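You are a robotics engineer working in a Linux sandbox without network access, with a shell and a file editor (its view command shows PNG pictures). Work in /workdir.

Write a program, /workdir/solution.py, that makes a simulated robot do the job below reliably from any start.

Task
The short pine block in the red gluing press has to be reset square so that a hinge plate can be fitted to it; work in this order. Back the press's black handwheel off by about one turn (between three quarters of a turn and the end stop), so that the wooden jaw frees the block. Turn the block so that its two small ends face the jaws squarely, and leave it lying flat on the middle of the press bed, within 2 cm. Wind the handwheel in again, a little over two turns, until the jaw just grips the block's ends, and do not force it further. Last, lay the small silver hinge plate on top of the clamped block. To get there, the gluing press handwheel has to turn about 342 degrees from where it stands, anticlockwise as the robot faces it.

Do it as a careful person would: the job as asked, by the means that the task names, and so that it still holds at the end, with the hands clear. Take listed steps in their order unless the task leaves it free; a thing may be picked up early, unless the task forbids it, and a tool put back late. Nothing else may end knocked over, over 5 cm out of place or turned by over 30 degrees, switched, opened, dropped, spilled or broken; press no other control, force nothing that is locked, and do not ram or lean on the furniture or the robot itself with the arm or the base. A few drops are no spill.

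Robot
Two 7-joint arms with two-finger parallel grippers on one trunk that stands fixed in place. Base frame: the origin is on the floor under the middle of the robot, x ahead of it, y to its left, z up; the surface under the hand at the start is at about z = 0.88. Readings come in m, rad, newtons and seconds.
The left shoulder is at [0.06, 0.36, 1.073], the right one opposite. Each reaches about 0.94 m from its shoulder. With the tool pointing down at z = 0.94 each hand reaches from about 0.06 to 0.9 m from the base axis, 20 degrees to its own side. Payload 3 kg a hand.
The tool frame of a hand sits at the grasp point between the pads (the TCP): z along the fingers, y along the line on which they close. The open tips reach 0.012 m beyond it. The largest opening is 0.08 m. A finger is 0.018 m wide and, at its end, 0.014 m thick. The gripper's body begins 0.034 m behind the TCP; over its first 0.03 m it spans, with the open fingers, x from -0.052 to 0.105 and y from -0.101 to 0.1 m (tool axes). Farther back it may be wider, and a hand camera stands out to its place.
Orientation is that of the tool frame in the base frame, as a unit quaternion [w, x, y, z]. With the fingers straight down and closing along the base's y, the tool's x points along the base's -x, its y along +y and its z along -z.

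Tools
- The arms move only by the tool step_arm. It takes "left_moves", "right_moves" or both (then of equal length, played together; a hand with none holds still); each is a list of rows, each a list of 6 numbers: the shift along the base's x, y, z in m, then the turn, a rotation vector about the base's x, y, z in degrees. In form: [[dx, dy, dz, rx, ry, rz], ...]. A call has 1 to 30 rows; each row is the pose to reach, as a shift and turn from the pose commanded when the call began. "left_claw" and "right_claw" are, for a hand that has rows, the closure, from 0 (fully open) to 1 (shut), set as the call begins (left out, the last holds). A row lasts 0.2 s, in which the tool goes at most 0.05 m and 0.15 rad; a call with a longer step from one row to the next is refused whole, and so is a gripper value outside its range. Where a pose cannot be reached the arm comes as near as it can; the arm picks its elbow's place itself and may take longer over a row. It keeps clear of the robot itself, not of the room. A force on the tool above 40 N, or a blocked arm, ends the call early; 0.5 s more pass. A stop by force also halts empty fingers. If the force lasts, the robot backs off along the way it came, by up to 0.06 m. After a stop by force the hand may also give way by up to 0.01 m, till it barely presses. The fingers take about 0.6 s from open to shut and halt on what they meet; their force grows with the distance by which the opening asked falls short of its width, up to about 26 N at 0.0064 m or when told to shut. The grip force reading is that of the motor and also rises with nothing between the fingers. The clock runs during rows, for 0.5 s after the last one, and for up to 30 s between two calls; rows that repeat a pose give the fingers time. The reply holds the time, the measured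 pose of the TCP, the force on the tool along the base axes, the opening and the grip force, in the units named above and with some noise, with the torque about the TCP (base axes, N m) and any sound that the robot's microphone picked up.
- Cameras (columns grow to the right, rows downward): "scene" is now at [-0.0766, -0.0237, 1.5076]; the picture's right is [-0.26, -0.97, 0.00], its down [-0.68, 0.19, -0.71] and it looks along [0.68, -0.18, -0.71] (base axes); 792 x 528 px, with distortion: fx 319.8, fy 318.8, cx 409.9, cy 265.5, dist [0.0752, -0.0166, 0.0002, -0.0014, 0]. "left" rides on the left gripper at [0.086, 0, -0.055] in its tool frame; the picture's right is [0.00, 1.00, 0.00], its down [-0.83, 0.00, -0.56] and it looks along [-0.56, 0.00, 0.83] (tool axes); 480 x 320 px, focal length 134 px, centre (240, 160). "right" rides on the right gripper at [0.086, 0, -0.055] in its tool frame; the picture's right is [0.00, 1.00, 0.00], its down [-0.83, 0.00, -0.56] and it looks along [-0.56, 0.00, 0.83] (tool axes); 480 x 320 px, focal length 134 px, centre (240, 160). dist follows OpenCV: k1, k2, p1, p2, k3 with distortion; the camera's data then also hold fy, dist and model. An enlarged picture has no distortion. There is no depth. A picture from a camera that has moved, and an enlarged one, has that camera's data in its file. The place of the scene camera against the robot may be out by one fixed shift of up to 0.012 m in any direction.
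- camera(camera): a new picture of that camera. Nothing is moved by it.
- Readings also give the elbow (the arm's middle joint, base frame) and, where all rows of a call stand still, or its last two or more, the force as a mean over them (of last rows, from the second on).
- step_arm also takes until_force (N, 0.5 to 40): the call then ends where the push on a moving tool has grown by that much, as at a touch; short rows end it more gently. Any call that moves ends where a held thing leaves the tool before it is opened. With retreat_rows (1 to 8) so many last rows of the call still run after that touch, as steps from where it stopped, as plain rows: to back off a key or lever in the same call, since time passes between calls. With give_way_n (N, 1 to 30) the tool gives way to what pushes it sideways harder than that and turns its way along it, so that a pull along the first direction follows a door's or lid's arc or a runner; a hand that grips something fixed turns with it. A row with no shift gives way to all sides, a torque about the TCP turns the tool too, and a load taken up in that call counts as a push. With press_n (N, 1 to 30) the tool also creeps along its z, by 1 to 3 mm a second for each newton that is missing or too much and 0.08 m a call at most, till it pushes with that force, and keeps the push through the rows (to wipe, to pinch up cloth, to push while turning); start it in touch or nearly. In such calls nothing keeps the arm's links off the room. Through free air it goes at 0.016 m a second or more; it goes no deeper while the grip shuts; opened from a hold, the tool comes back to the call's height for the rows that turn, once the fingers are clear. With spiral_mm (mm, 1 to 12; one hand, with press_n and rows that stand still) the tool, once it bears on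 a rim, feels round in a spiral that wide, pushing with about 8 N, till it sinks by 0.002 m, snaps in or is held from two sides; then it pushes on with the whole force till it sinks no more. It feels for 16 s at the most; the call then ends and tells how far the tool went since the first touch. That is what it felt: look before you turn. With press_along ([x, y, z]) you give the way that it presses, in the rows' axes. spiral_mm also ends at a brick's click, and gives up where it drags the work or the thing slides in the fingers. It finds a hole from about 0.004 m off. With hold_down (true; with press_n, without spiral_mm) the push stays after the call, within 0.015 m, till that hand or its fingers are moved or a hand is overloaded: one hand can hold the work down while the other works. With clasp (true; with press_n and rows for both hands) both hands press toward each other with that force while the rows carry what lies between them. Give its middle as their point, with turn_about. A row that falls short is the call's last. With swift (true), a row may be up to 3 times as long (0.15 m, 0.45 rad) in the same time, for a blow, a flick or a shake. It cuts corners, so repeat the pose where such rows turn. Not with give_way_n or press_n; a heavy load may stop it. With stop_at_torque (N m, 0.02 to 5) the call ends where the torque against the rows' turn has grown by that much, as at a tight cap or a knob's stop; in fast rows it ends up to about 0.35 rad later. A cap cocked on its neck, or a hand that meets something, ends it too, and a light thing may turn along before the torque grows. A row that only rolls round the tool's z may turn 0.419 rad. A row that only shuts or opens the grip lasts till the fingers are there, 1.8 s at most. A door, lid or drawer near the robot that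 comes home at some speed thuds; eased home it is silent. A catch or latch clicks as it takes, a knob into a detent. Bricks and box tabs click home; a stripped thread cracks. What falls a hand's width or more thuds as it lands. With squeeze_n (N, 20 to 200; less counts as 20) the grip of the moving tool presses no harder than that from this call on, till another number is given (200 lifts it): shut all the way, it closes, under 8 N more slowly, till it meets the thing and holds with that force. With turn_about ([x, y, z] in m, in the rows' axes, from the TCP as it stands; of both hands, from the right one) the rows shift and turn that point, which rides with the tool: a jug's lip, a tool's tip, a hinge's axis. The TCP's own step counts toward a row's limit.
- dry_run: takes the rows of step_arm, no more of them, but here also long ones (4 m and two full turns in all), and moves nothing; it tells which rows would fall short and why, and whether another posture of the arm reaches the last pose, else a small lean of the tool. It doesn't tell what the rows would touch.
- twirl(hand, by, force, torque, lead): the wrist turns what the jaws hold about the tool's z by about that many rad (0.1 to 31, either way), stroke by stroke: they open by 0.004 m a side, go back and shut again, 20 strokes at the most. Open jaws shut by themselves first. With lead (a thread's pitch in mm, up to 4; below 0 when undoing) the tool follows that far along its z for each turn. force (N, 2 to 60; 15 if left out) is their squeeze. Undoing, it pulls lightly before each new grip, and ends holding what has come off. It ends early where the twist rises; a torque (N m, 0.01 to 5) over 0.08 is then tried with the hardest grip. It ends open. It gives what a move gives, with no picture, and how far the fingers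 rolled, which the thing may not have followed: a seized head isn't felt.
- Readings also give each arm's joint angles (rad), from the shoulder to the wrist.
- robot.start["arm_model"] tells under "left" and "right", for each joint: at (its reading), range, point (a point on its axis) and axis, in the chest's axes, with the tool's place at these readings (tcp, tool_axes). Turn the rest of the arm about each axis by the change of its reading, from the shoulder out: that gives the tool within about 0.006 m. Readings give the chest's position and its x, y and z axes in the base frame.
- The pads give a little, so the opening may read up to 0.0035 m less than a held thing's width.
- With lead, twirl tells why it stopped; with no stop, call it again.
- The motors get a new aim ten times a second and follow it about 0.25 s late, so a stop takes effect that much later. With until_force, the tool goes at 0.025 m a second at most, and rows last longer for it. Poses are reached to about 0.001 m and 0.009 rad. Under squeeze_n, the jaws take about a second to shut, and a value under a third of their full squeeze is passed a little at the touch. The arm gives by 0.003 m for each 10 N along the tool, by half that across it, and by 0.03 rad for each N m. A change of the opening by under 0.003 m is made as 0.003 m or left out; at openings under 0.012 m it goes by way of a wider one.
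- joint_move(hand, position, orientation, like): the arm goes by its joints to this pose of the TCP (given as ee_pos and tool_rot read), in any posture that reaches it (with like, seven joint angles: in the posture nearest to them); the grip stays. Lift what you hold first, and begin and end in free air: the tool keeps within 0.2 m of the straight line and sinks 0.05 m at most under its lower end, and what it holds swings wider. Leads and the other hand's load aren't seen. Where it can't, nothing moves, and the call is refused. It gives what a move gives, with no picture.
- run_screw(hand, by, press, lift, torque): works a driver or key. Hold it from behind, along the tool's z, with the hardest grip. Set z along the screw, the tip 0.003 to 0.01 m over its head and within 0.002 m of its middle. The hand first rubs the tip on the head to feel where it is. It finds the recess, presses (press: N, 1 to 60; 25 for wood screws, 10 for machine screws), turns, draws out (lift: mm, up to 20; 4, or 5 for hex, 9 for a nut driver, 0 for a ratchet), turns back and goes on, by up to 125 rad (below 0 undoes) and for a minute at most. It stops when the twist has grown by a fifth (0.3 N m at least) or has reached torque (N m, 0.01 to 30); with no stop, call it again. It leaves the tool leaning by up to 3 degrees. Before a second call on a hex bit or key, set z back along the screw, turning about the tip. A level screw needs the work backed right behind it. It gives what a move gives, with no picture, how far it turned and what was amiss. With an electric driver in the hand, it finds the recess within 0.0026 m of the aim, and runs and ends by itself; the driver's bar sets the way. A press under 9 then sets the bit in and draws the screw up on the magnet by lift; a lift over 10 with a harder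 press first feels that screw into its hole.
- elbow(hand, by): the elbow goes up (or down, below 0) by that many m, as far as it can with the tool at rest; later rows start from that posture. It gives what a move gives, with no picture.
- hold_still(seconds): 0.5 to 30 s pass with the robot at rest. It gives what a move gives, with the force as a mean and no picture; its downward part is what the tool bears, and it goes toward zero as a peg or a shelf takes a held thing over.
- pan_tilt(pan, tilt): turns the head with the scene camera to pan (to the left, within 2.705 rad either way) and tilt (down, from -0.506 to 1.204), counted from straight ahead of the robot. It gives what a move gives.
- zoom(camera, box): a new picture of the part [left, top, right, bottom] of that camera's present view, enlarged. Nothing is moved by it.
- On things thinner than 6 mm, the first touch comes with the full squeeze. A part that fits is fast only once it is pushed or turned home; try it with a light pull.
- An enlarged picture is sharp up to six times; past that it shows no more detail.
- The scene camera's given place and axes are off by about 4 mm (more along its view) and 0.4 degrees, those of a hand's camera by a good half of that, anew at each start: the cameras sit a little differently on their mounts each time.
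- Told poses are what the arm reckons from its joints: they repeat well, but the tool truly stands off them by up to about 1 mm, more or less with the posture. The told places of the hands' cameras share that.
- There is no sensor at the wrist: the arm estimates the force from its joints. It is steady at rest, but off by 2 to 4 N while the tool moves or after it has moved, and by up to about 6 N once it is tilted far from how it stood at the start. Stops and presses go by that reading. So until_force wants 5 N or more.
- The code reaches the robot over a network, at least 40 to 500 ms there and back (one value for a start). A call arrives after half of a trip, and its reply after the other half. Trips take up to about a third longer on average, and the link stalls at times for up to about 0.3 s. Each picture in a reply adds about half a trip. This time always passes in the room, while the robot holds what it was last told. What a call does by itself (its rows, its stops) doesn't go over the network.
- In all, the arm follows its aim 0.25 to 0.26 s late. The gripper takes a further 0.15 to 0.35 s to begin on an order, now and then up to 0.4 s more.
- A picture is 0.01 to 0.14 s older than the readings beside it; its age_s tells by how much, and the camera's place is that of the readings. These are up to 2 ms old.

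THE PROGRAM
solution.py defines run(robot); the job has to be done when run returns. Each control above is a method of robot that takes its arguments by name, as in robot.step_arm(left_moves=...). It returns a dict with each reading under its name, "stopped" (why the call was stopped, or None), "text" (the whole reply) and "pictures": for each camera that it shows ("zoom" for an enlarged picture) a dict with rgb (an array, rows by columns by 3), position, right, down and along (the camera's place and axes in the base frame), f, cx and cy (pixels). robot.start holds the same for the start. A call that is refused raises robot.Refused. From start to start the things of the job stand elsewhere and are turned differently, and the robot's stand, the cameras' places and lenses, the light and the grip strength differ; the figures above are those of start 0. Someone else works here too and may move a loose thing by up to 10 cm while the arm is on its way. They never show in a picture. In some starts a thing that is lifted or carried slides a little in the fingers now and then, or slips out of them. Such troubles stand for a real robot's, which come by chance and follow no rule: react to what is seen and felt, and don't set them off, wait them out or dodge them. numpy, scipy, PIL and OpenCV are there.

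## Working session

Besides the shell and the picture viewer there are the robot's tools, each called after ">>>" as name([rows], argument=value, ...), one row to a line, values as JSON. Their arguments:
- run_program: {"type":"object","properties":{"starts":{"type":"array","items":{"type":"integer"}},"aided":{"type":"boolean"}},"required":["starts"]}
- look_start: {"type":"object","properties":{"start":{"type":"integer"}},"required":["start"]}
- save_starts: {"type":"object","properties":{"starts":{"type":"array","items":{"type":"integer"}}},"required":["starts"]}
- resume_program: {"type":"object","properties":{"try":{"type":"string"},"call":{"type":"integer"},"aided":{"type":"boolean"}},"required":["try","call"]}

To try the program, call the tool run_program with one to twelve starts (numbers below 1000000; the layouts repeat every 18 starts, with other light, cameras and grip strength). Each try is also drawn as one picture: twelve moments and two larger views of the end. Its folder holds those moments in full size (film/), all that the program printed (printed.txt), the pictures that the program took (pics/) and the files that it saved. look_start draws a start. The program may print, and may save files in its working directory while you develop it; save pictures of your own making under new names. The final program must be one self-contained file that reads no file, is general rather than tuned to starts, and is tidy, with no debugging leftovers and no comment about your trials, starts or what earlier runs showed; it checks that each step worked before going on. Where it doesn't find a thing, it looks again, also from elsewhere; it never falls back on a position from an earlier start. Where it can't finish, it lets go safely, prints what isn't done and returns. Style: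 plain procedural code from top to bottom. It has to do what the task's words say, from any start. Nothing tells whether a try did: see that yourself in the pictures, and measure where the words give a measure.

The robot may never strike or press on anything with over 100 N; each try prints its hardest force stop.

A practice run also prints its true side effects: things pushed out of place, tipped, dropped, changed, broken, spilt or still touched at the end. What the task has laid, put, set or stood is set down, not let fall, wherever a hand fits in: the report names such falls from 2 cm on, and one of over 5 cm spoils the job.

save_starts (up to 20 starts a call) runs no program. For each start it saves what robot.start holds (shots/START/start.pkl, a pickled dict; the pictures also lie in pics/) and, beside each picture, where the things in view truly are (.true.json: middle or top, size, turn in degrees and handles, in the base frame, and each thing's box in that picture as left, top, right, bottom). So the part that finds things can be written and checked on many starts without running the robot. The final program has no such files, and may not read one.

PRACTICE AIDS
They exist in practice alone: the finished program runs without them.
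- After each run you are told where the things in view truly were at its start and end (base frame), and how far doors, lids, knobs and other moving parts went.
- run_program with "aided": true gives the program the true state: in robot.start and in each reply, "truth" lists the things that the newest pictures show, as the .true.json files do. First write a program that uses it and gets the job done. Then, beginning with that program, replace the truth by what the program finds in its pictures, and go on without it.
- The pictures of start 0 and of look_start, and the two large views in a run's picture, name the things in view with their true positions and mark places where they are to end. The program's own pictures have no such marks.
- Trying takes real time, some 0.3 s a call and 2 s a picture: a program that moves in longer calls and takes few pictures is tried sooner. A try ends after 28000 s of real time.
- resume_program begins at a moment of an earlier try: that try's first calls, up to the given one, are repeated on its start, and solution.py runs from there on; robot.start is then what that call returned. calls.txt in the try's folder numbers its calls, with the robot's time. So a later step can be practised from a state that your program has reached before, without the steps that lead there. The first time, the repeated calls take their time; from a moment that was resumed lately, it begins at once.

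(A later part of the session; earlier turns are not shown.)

View /workdir/v/m0.png

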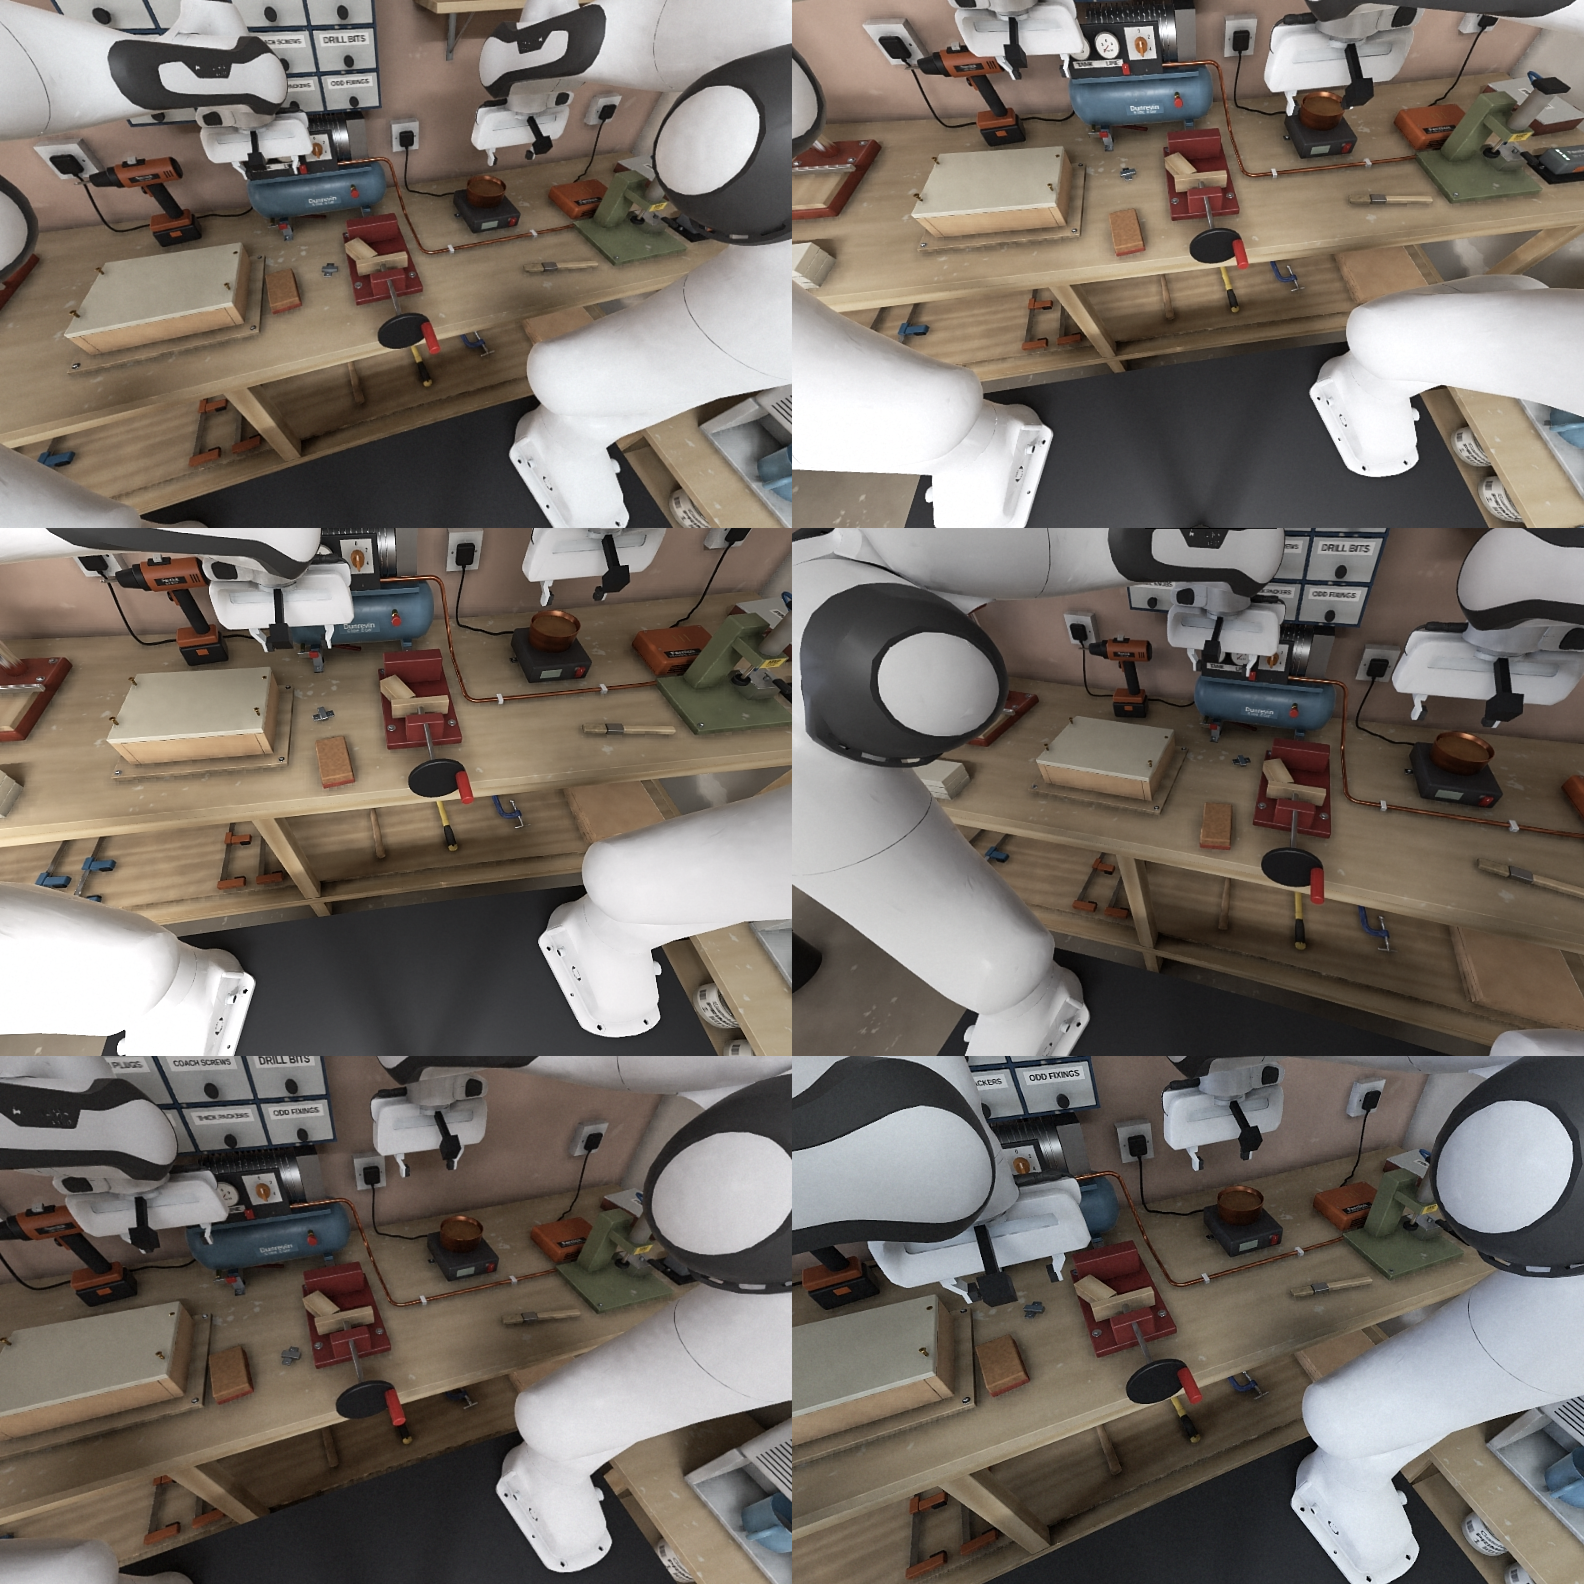

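View /workdir/v/m1.png

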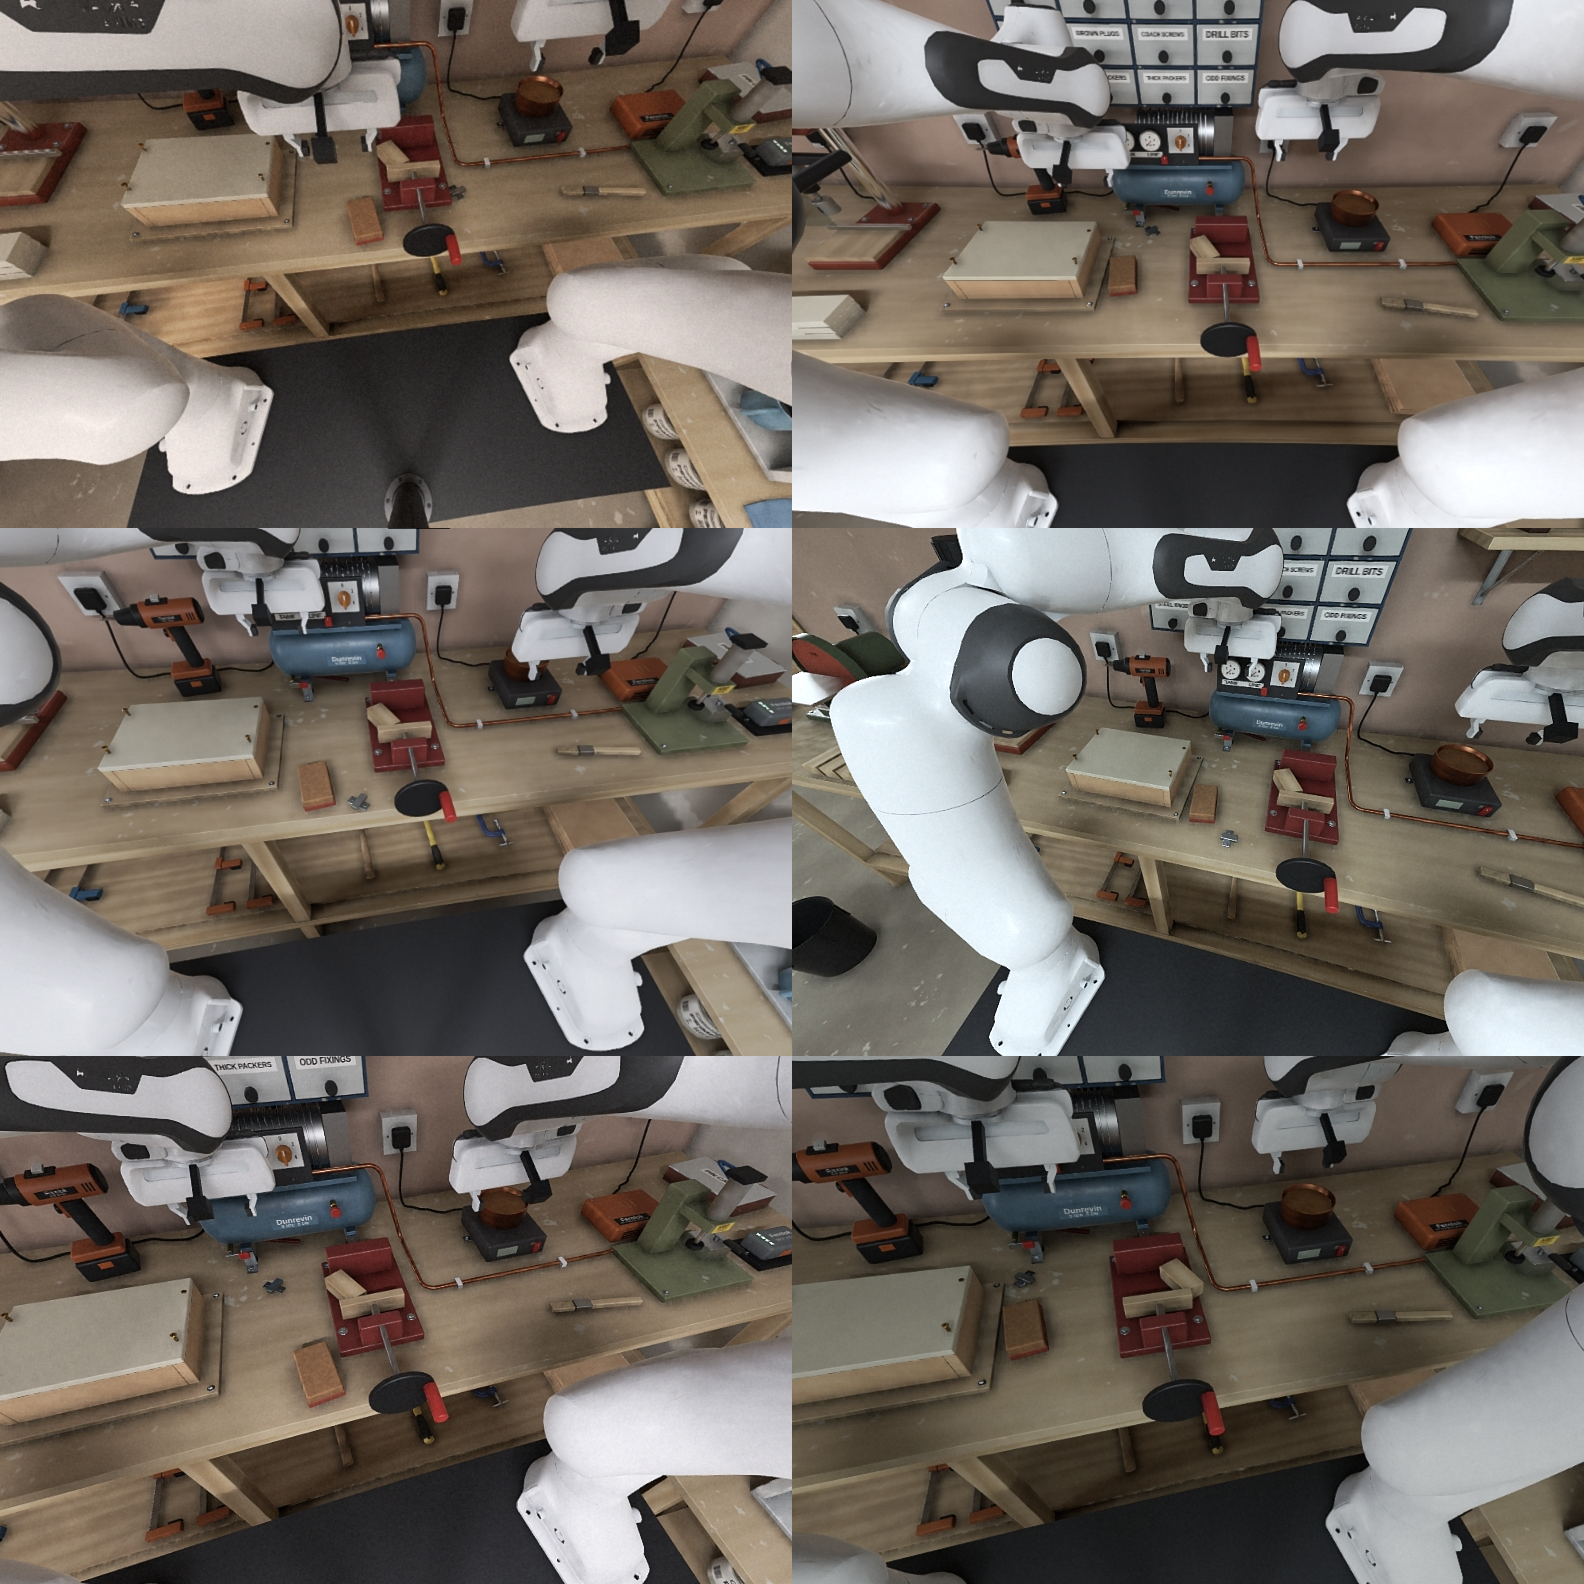

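View /workdir/v/m2.png

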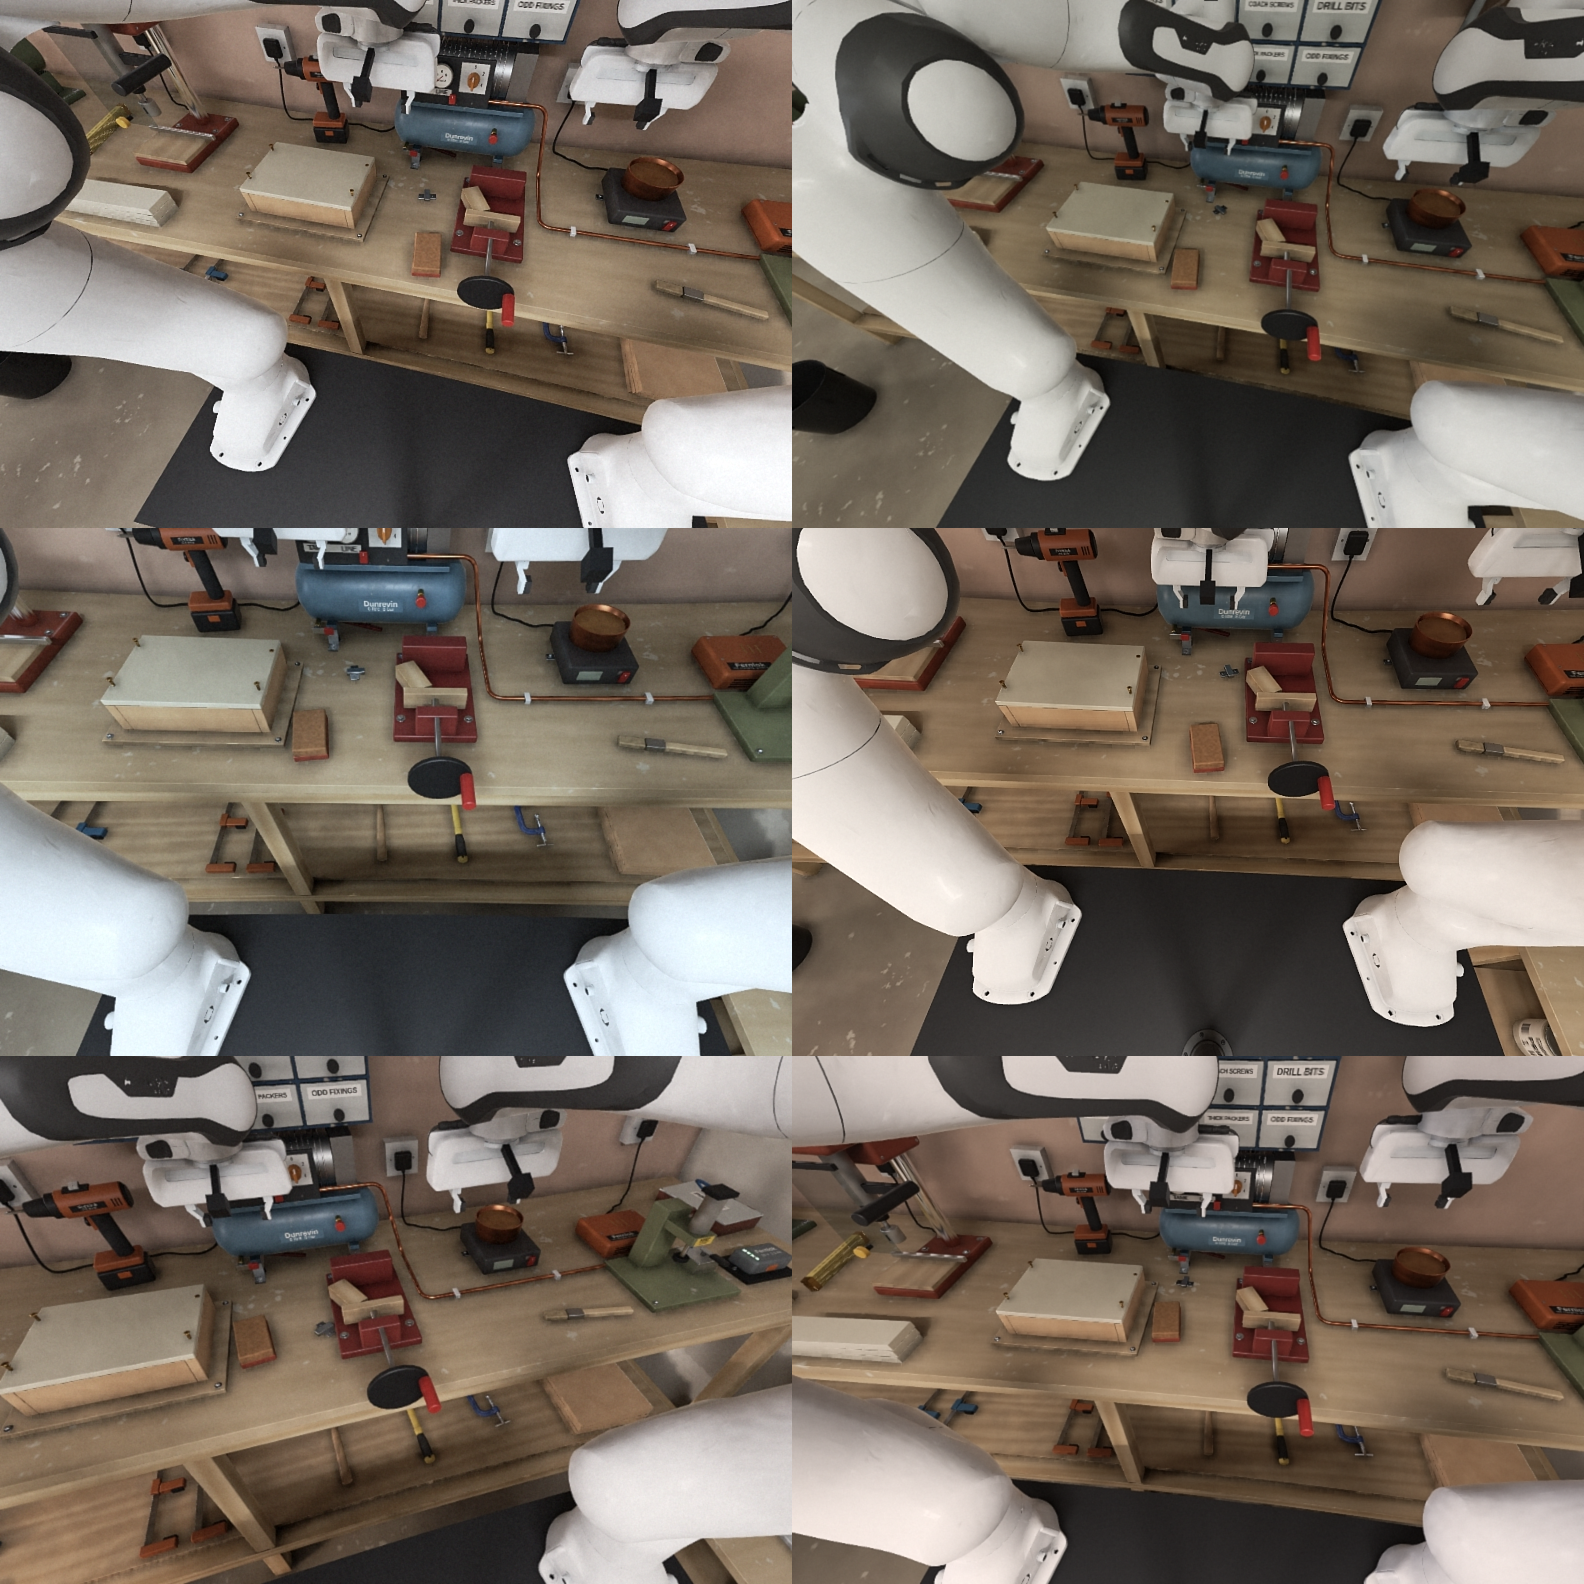

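```bash
cd /workdir; cat > solution.py <<'EOF'
import numpy as np, pickle
from scipy.spatial.transform import Rotation as R
def proj(p,P):
    d=np.asarray(P)-p['position']
    x,y,z=d@p['right'],d@p['down'],d@p['along']
    return p['cx']+p['f']*x/z,p['cy']+p['f']*y/z
def run(robot):
    s=robot.start
    T={t['name']:t for t in s['truth']} if isinstance(s['truth'],list) else s['truth']
    print(type(s['truth']), list(T)[:30])
    r=robot.pan_tilt(pan=-0.15,tilt=0.85)
    print(r['text'], r['pictures'].keys())
    r=robot.camera(camera='scene')
    print(r['text'])
    p=r['pictures']['scene']
    for P,h in [([0.28,-0.1,0.95],50),([0.53,-0.1,0.92],55),([0.56,0.034,0.885],22),([0.45,-0.1,0.92],100)]:
        u,v=proj(p,P)
        r=robot.zoom(camera='scene',box=[int(u-1.5*h),int(v-h),int(u+1.5*h),int(v+h)])
        z=r['pictures']['zoom']
        print(r['text'],{k:(v.shape if k=='rgb' else v) for k,v in z.items()})
    # right hand over the press
    cur=np.array(r['right_ee_pos']) if 'right_ee_pos' in r else np.array(s['right_ee_pos'])
    tgt=np.array([0.56,-0.15,1.06])
    rows=[list((tgt-cur)*(i+1)/10)+[0,0,0] for i in range(10)]
    r=robot.step_arm(right_moves=rows)
    print(r['text'], r['pictures'].keys())
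    r=robot.camera(camera='right')
    r=robot.zoom(camera='right',box=[160,0,400,160])
    z=r['pictures']['zoom']
    print(r['text'],{k:(v.shape if k=='rgb' else v) for k,v in z.items()})
    r=robot.dry_run(right_moves=[[0,0,0.05,0,0,0],[-0.4,0,0.05,0,0,0],[-0.4,0,-0.1,0,-90,0]])
    print(r['text'], r.keys())
EOF
```

```text
(no output)
```

>>> run_program(starts=[0], aided=true)

```text
start 0: the program ran to its end; ended at 7 s after 10 calls; force stops 0; side effects: none; picture: runs/002_start0/film.png
truly, at the start (base frame, m): gluing press handwheel middle [0.278, -0.107, 0.952], turned to 432.0 degrees (shut 0.0, open 1080.0); pine offcut middle [0.568, -0.055, 0.916], turned 26.0 degrees; gluing press bed top [0.563, -0.1, 0.9], turned -90.0 degrees; hinge plate middle [0.56, 0.034, 0.885], turned -105.0 degrees; compressor gauge needle middle [0.732, 0.149, 1.131], turned to -0.0 degrees (shut 0.0, open 270.0); compressor switch middle [0.748, 0.05, 1.08], turned to -7.0 degrees (shut -7.0, open 7.0); compressor regulator middle [0.74, 0.005, 1.13], turned to -0.0 degrees (shut 0.0, open 180.0); back right screw middle [0.59, 0.239, 0.967], turned to 1800.0 degrees (shut 0.0, open 1800.0); compressor drain valve middle [0.715, 0.153, 0.935], turned to -0.0 degrees (shut 0.0, open 90.0); compressor relief pull middle [0.712, -0.07, 1.01], slid to -0.0 (shut 0.0, open 0.008); thick packers drawer middle [0.845, 0.033, 1.226], slid to -0.0 (shut 0.0, open 0.13); glue pot switch middle [0.596, -0.518, 0.906], turned to -7.0 degrees (shut -7.0, open 7.0); coach screws drawer middle [0.845, 0.033, 1.307], slid to 0.0 (shut 0.0, open 0.13); compressor fan middle [0.825, -0.096, 1.12], turned to 0.0 degrees (shut 0.0, open 360.0); cork sanding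 block middle [0.507, 0.15, 0.896], turned 8.0 degrees; steel knobs drawer middle [0.845, 0.305, 1.226], slid to 0.0 (shut 0.0, open 0.13)
truly, at the end (base frame, m): gluing press handwheel middle [0.278, -0.107, 0.952], turned to 432.0 degrees (shut 0.0, open 1080.0); pine offcut middle [0.568, -0.055, 0.916], turned 26.0 degrees; gluing press bed top [0.563, -0.1, 0.9], turned -90.0 degrees; hinge plate middle [0.56, 0.034, 0.885], turned -105.0 degrees; compressor gauge needle middle [0.732, 0.149, 1.131], turned to -0.0 degrees (shut 0.0, open 270.0); compressor switch middle [0.748, 0.05, 1.08], turned to -7.0 degrees (shut -7.0, open 7.0); compressor regulator middle [0.74, 0.005, 1.13], turned to -0.0 degrees (shut 0.0, open 180.0); gluing press jaw middle [0.503, -0.1, 0.922], slid to 0.012 (shut 0.0, open 0.03); compressor relief pull middle [0.712, -0.07, 1.01], slid to -0.0 (shut 0.0, open 0.008); back right screw middle [0.59, 0.239, 0.967], turned to 1800.0 degrees (shut 0.0, open 1800.0); compressor drain valve middle [0.715, 0.153, 0.935], turned to -0.0 degrees (shut 0.0, open 90.0); thick packers drawer middle [0.845, 0.033, 1.226], slid to -0.0 (shut 0.0, open 0.13); coach screws drawer middle [0.845, 0.033, 1.307], slid to 0.0 (shut 0.0, open 0.13); compressor fan middle [0.825, -0.096, 1.12], turned to 0.0 degrees (shut 0.0, open 360.0); cork sanding block middle [0.507, 0.15, 0.896], turned 8.0 degrees; steel knobs drawer middle [0.845, 0.305, 1.226], slid to 0.0 (shut 0.0, open 0.13)
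truly, parts that move: gluing press handwheel turns from 0 (shut) to 1080 (open) degrees: 432 at the start, 432 to 432 on the way, 432 at the end; compressor gauge needle turns from 0 (shut) to 270 (open) degrees: -0 at the start, -0 to -0 on the way, -0 at the end; compressor switch turns from -7 (shut) to 7 (open) degrees: -7 at the start, -7 to -7 on the way, -7 at the end; compressor regulator turns from 0 (shut) to 180 (open) degrees: -0 at the start, -0 to -0 on the way, -0 at the end; back right screw turns from 0 (shut) to 1800 (open) degrees: 1800 at the start, 1800 to 1800 on the way, 1800 at the end; compressor drain valve turns from 0 (shut) to 90 (open) degrees: -0 at the start, -0 to -0 on the way, -0 at the end; compressor relief pull slides from 0 (shut) to 8 (open) mm: -0 at the start, -0 to -0 on the way, -0 at the end; thick packers drawer slides from 0 (shut) to 130 (open) mm: -0 at the start, -0 to -0 on the way, -0 at the end
   ]), 'down': array([-0.7422,  0.1136, -0.6605]), 'along': array([ 0.6528, -0.1   , -0.7509]), 'f': 1680.0, 'cx': 317.3, 'cy': 39.4, 'age_s': 0.041, 'rgb': (524, 792, 3)}
4.77 times; it has an f, cx and cy of its own {'position': array([-0.0781, -0.0131,  1.502 ]), 'right': array([-0.1514, -0.9885,  0.    ]), 'down': array([-0.7422,  0.1136, -0.6605]), 'along': array([ 0.6528, -0.1   , -0.7509]), 'f': 1524.2, 'cx': 406.8, 'cy': 401.9, 'age_s': 0.026, 'rgb': (524, 792, 3)}
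11.89 times; it has an f, cx and cy of its own {'position': array([-0.0781, -0.0131,  1.502 ]), 'right': array([-0.1514, -0.9885,  0.    ]), 'down': array([-0.7422,  0.1136, -0.6605]), 'along': array([ 0.6528, -0.1   , -0.7509]), 'f': 3802.4, 'cx': 1021.2, 'cy': 529.2, 'age_s': 0.054, 'rgb': (524, 792, 3)}
2.63 times; it has an f, cx and cy of its own {'position': array([-0.0781, -0.0131,  1.502 ]), 'right': array([-0.1514, -0.9885,  0.    ]), 'down': array([-0.7422,  0.1136, -0.6605]), 'along': array([ 0.6528, -0.1   , -0.7509]), 'f': 841.0, 'cx': 389.9, 'cy': 281.3, 'age_s': 0.029, 'rgb': (524, 792, 3)}
time_s: 5.7
left_ee_pos: [0.639, 0.1094, 1.1409]
left_tool_rot: [0.0, 0.0, 1.0, 0.0]
left_ft_force: [1.2, -0.3, 0.6]
left_ft_torque: [0.11, 0.13, -0.08]
left_finger_gap: 0.0801
left_grasp_force: 0.1
left_joint angles: [0.34, 0.225, 0.077, 1.597, -0.017, 1.321, 0.419]
left_elbow: [0.1999, 0.304, 1.363]
right_ee_pos: [0.5597, -0.1492, 1.0597]
right_tool_rot: [-0.001, 0.0, 1.0, -0.001]
right_ft_force: [0.5, 0.0, 1.0]
right_ft_torque: [0.02, -0.02, 0.07]
right_finger_gap: 0.0801
right_grasp_force: 0.0
right_joint angles: [0.091, -0.002, 0.309, 2.101, -0.002, 1.045, 0.4]
right_elbow: [0.1349, -0.3279, 1.389]
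right joints allow a turn about the tool's z of: [1.571, -4.014]
chest position: [-0.0001, -0.0001, 1.0728]
chest axes: [[1.0, 0.0, 0.0], [0.0, 1.0, 0.0001], [0.0, -0.0001, 1.0]]
head pan, tilt: [-0.152, 0.85] dict_keys([])
2.00 times; it has an f, cx and cy of its own {'position': array([ 0.4742, -0.1491,  1.1142]), 'right': array([-7.e-04,  1.e+00, -3.e-04]), 'down': array([8.267e-01, 8.000e-04, 5.627e-01]), 'along': array([ 5.627e-01,  1.000e-04, -8.267e-01]), 'f': 268.5, 'cx': 160.0, 'cy': 320.0, 'age_s': 0.044, 'rgb': (320, 480, 3)}
right hand would fall short: row 3 (row 3: joint 4, 7 at its end (1 is at the shoulder); short by 0.089 m and 0.925 rad; another posture of the arm reaches the last pose) dict_keys(['stopped', 'text', 'right hand would fall short', 'truth', 'pictures'])
```

```bash
cd /workdir; ls -R runs/002_start0; cat runs/002_start0/calls.txt; head -c 2500 runs/002_start0/printed.txt; cd runs/002_start0/pics; python3 -c "
from PIL import Image
import glob
f=sorted(glob.glob('*zoom*.png'))
W=Image.new('RGB',(792*2,524*2))
for i in range(4): W.paste(Image.open(f[i]),(792*(i%2),524*(i//2)))
W.save('/workdir/v/z.png')
"
```

```text
runs/002_start0:
calls.txt
film
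film.png
pics
printed.txt
solution.py

runs/002_start0/film:
00_0s.png
01_0s.png
02_1s.png
03_1s.png
04_1s.png
05_1s.png
06_7s.png
07_7s.png
08_7s.png
09_7s.png
10_7s.png
11_7s.png

runs/002_start0/pics:
000_left.json
000_left.png
000_right.json
000_right.png
000_scene.json
000_scene.png
002_scene.json
002_scene.png
003_zoom.json
003_zoom.png
004_zoom.json
004_zoom.png
005_zoom.json
005_zoom.png
006_zoom.json
006_zoom.png
008_right.json
008_right.png
009_zoom.json
009_zoom.png
1 1.2 s pan_tilt
2 1.5 s camera
3 1.8 s zoom
4 2.2 s zoom
5 2.5 s zoom
6 2.9 s zoom
7 5.7 s step_arm
8 5.9 s camera
9 6.3 s zoom
10 6.6 s dry_run
<class 'list'> ['gluing press handwheel', 'pine offcut', 'gluing press bed', 'hinge plate', 'compressor gauge needle', 'compressor switch', 'compressor regulator', 'back right screw', 'compressor drain valve', 'compressor relief pull', 'thick packers drawer', 'glue pot switch', 'coach screws drawer', 'compressor fan', 'cork sanding block', 'steel knobs drawer']
time_s: 1.2
left_ee_pos: [0.6392, 0.1096, 1.1409]
left_tool_rot: [0.0, 0.0, 1.0, 0.0]
left_ft_force: [0.0, 0.0, 0.0]
left_ft_torque: [0.0, -0.01, 0.0]
left_finger_gap: 0.0801
left_grasp_force: 0.1
left_joint angles: [0.34, 0.225, 0.077, 1.597, -0.017, 1.321, 0.419]
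left_elbow: [0.1999, 0.304, 1.363]
right_ee_pos: [0.5403, -0.4257, 1.1515]
right_tool_rot: [0.0, 0.0, 1.0, 0.0]
right_ft_force: [0.0, 0.1, -0.1]
right_ft_torque: [0.02, -0.01, -0.04]
right_finger_gap: 0.0801
right_grasp_force: 0.0
right_joint angles: [-0.141, -0.236, 0.003, 2.124, 0.002, 1.255, -0.138]
right_elbow: [0.0661, -0.3609, 1.4001]
chest position: [0.0, -0.0, 1.0728]
chest axes: [[1.0, 0.0, 0.0], [0.0, 1.0, 0.0], [0.0, 0.0, 1.0]]
head pan, tilt: [-0.152, 0.85] dict_keys([])
taken
5.25 times; it has an f, cx and cy of its own {'position': array([-0.0781, -0.0131,  1.502 ]), 'right': array([-0.1514, -0.9885,  0.    ]), 'down': array([-0.7422,  0.1136, -0.6605]), 'along': array([ 0.6528, -0.1   , -0.7509]), 'f': 1680.0, 'cx': 317.3, 'cy': 39.4, 'age_s': 0.041, 'rgb': (524, 792, 3)}
4.77 times; it has an f, cx and cy of its own {'position': array([-0.0781, -0.0131,  1.502 ]), 'right': array([-0.1514, -0.9885,  0.    ]), 'down': array([-0.7422,  0.1136, -0.6605]), 'along': array([ 0.6528, -0.1   , -0.7509]), 'f': 1524.2, 'cx': 406.8, 'cy': 401.9, 'age_s': 0.026, 'rgb': (524, 792, 3)}
11.89 times; it has an f, cx and cy of its own {'position': array([-0.0781, -0.0131,  1.502 ]), 'right': array([-0.1514, -0.9885,  0.    ]), 'down': array([-0.7422,  0.1136, -0.6605]), 'along': array([ 0.6528, -0.1   , -0.7509]), 'f': 3802.4, 'cx': 1021.2, 'cy': 529.2, 'age_s': 0.054, 'rgb': (524, 792, 3)}
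2.63 times; it has an f, cx and cy of its own {'position': array([-0.0781, -0.0131,  1.502 ]), 'right': array([-0.1514, -0.9885,  0.    ]), 'down': array([-0.7422,  0.1136, -0.6605]), 'along': array([ 0.6528, -0.1   , -0.7509]), 'f': 841.0, 'cx': 389.9, 'cy': 281.3, 'age_s': 0.029, 'rgb': (524, 792, 3)}
time_s: 5.7
left_ee_pos: [0.639, 0.1094, 1.1409]
left_tool_rot: [0.0, 0.0, 1.0, 0.0]
left_ft_force: [1.2, -0.3, 0.6]
left_ft_torque: [0.11, 0.13, -0.08]
```

View /workdir/v/z.png

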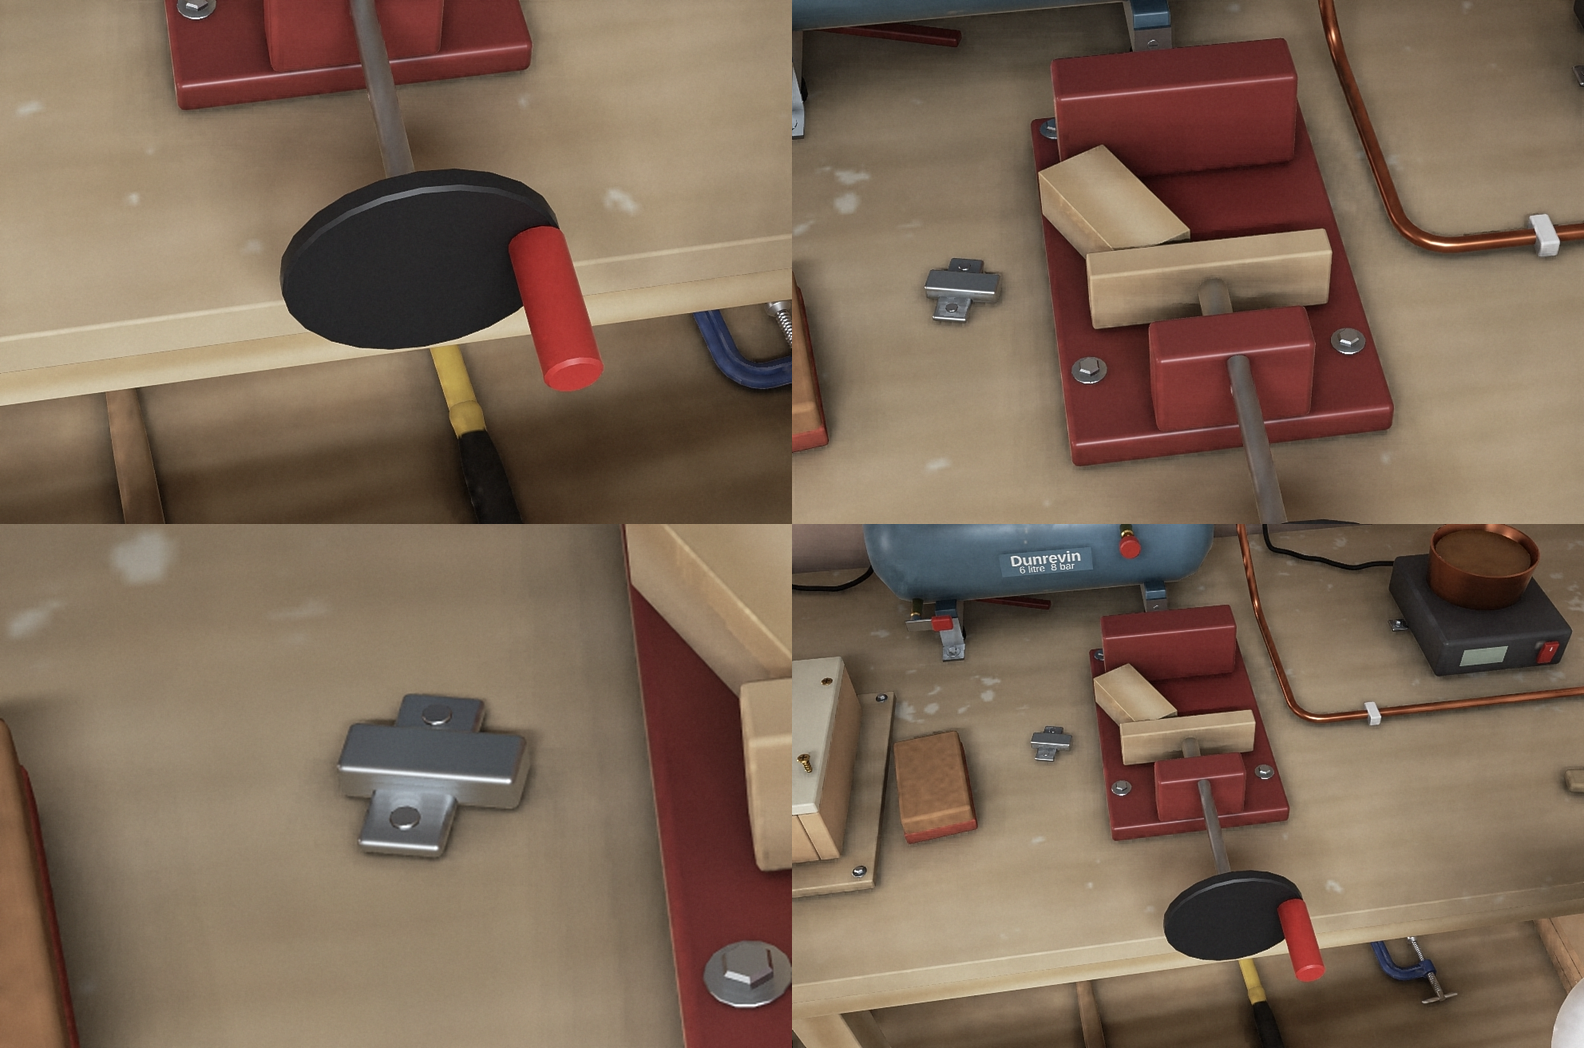

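```bash
cd /workdir/runs/002_start0/pics; python3 -c "
from PIL import Image
W=Image.new('RGB',(960*2,640))
W.paste(Image.open('008_right.png').resize((960,640)),(0,0))
W.paste(Image.open('009_zoom.png').resize((960,640)),(960,0))
W.save('/workdir/v/z.png')
"; cat 003_zoom.json 004_zoom.json
```

```text
{"position": [-0.0781, -0.0131, 1.502], "right": [-0.1514, -0.9885, 0.0], "down": [-0.7422, 0.1136, -0.6605], "along": [0.6528, -0.1, -0.7509], "f": 1680.0, "cx": 317.3, "cy": 39.4, "age_s": 0.041}{"position": [-0.0781, -0.0131, 1.502], "right": [-0.1514, -0.9885, 0.0], "down": [-0.7422, 0.1136, -0.6605], "along": [0.6528, -0.1, -0.7509], "f": 1524.2, "cx": 406.8, "cy": 401.9, "age_s": 0.026}
```

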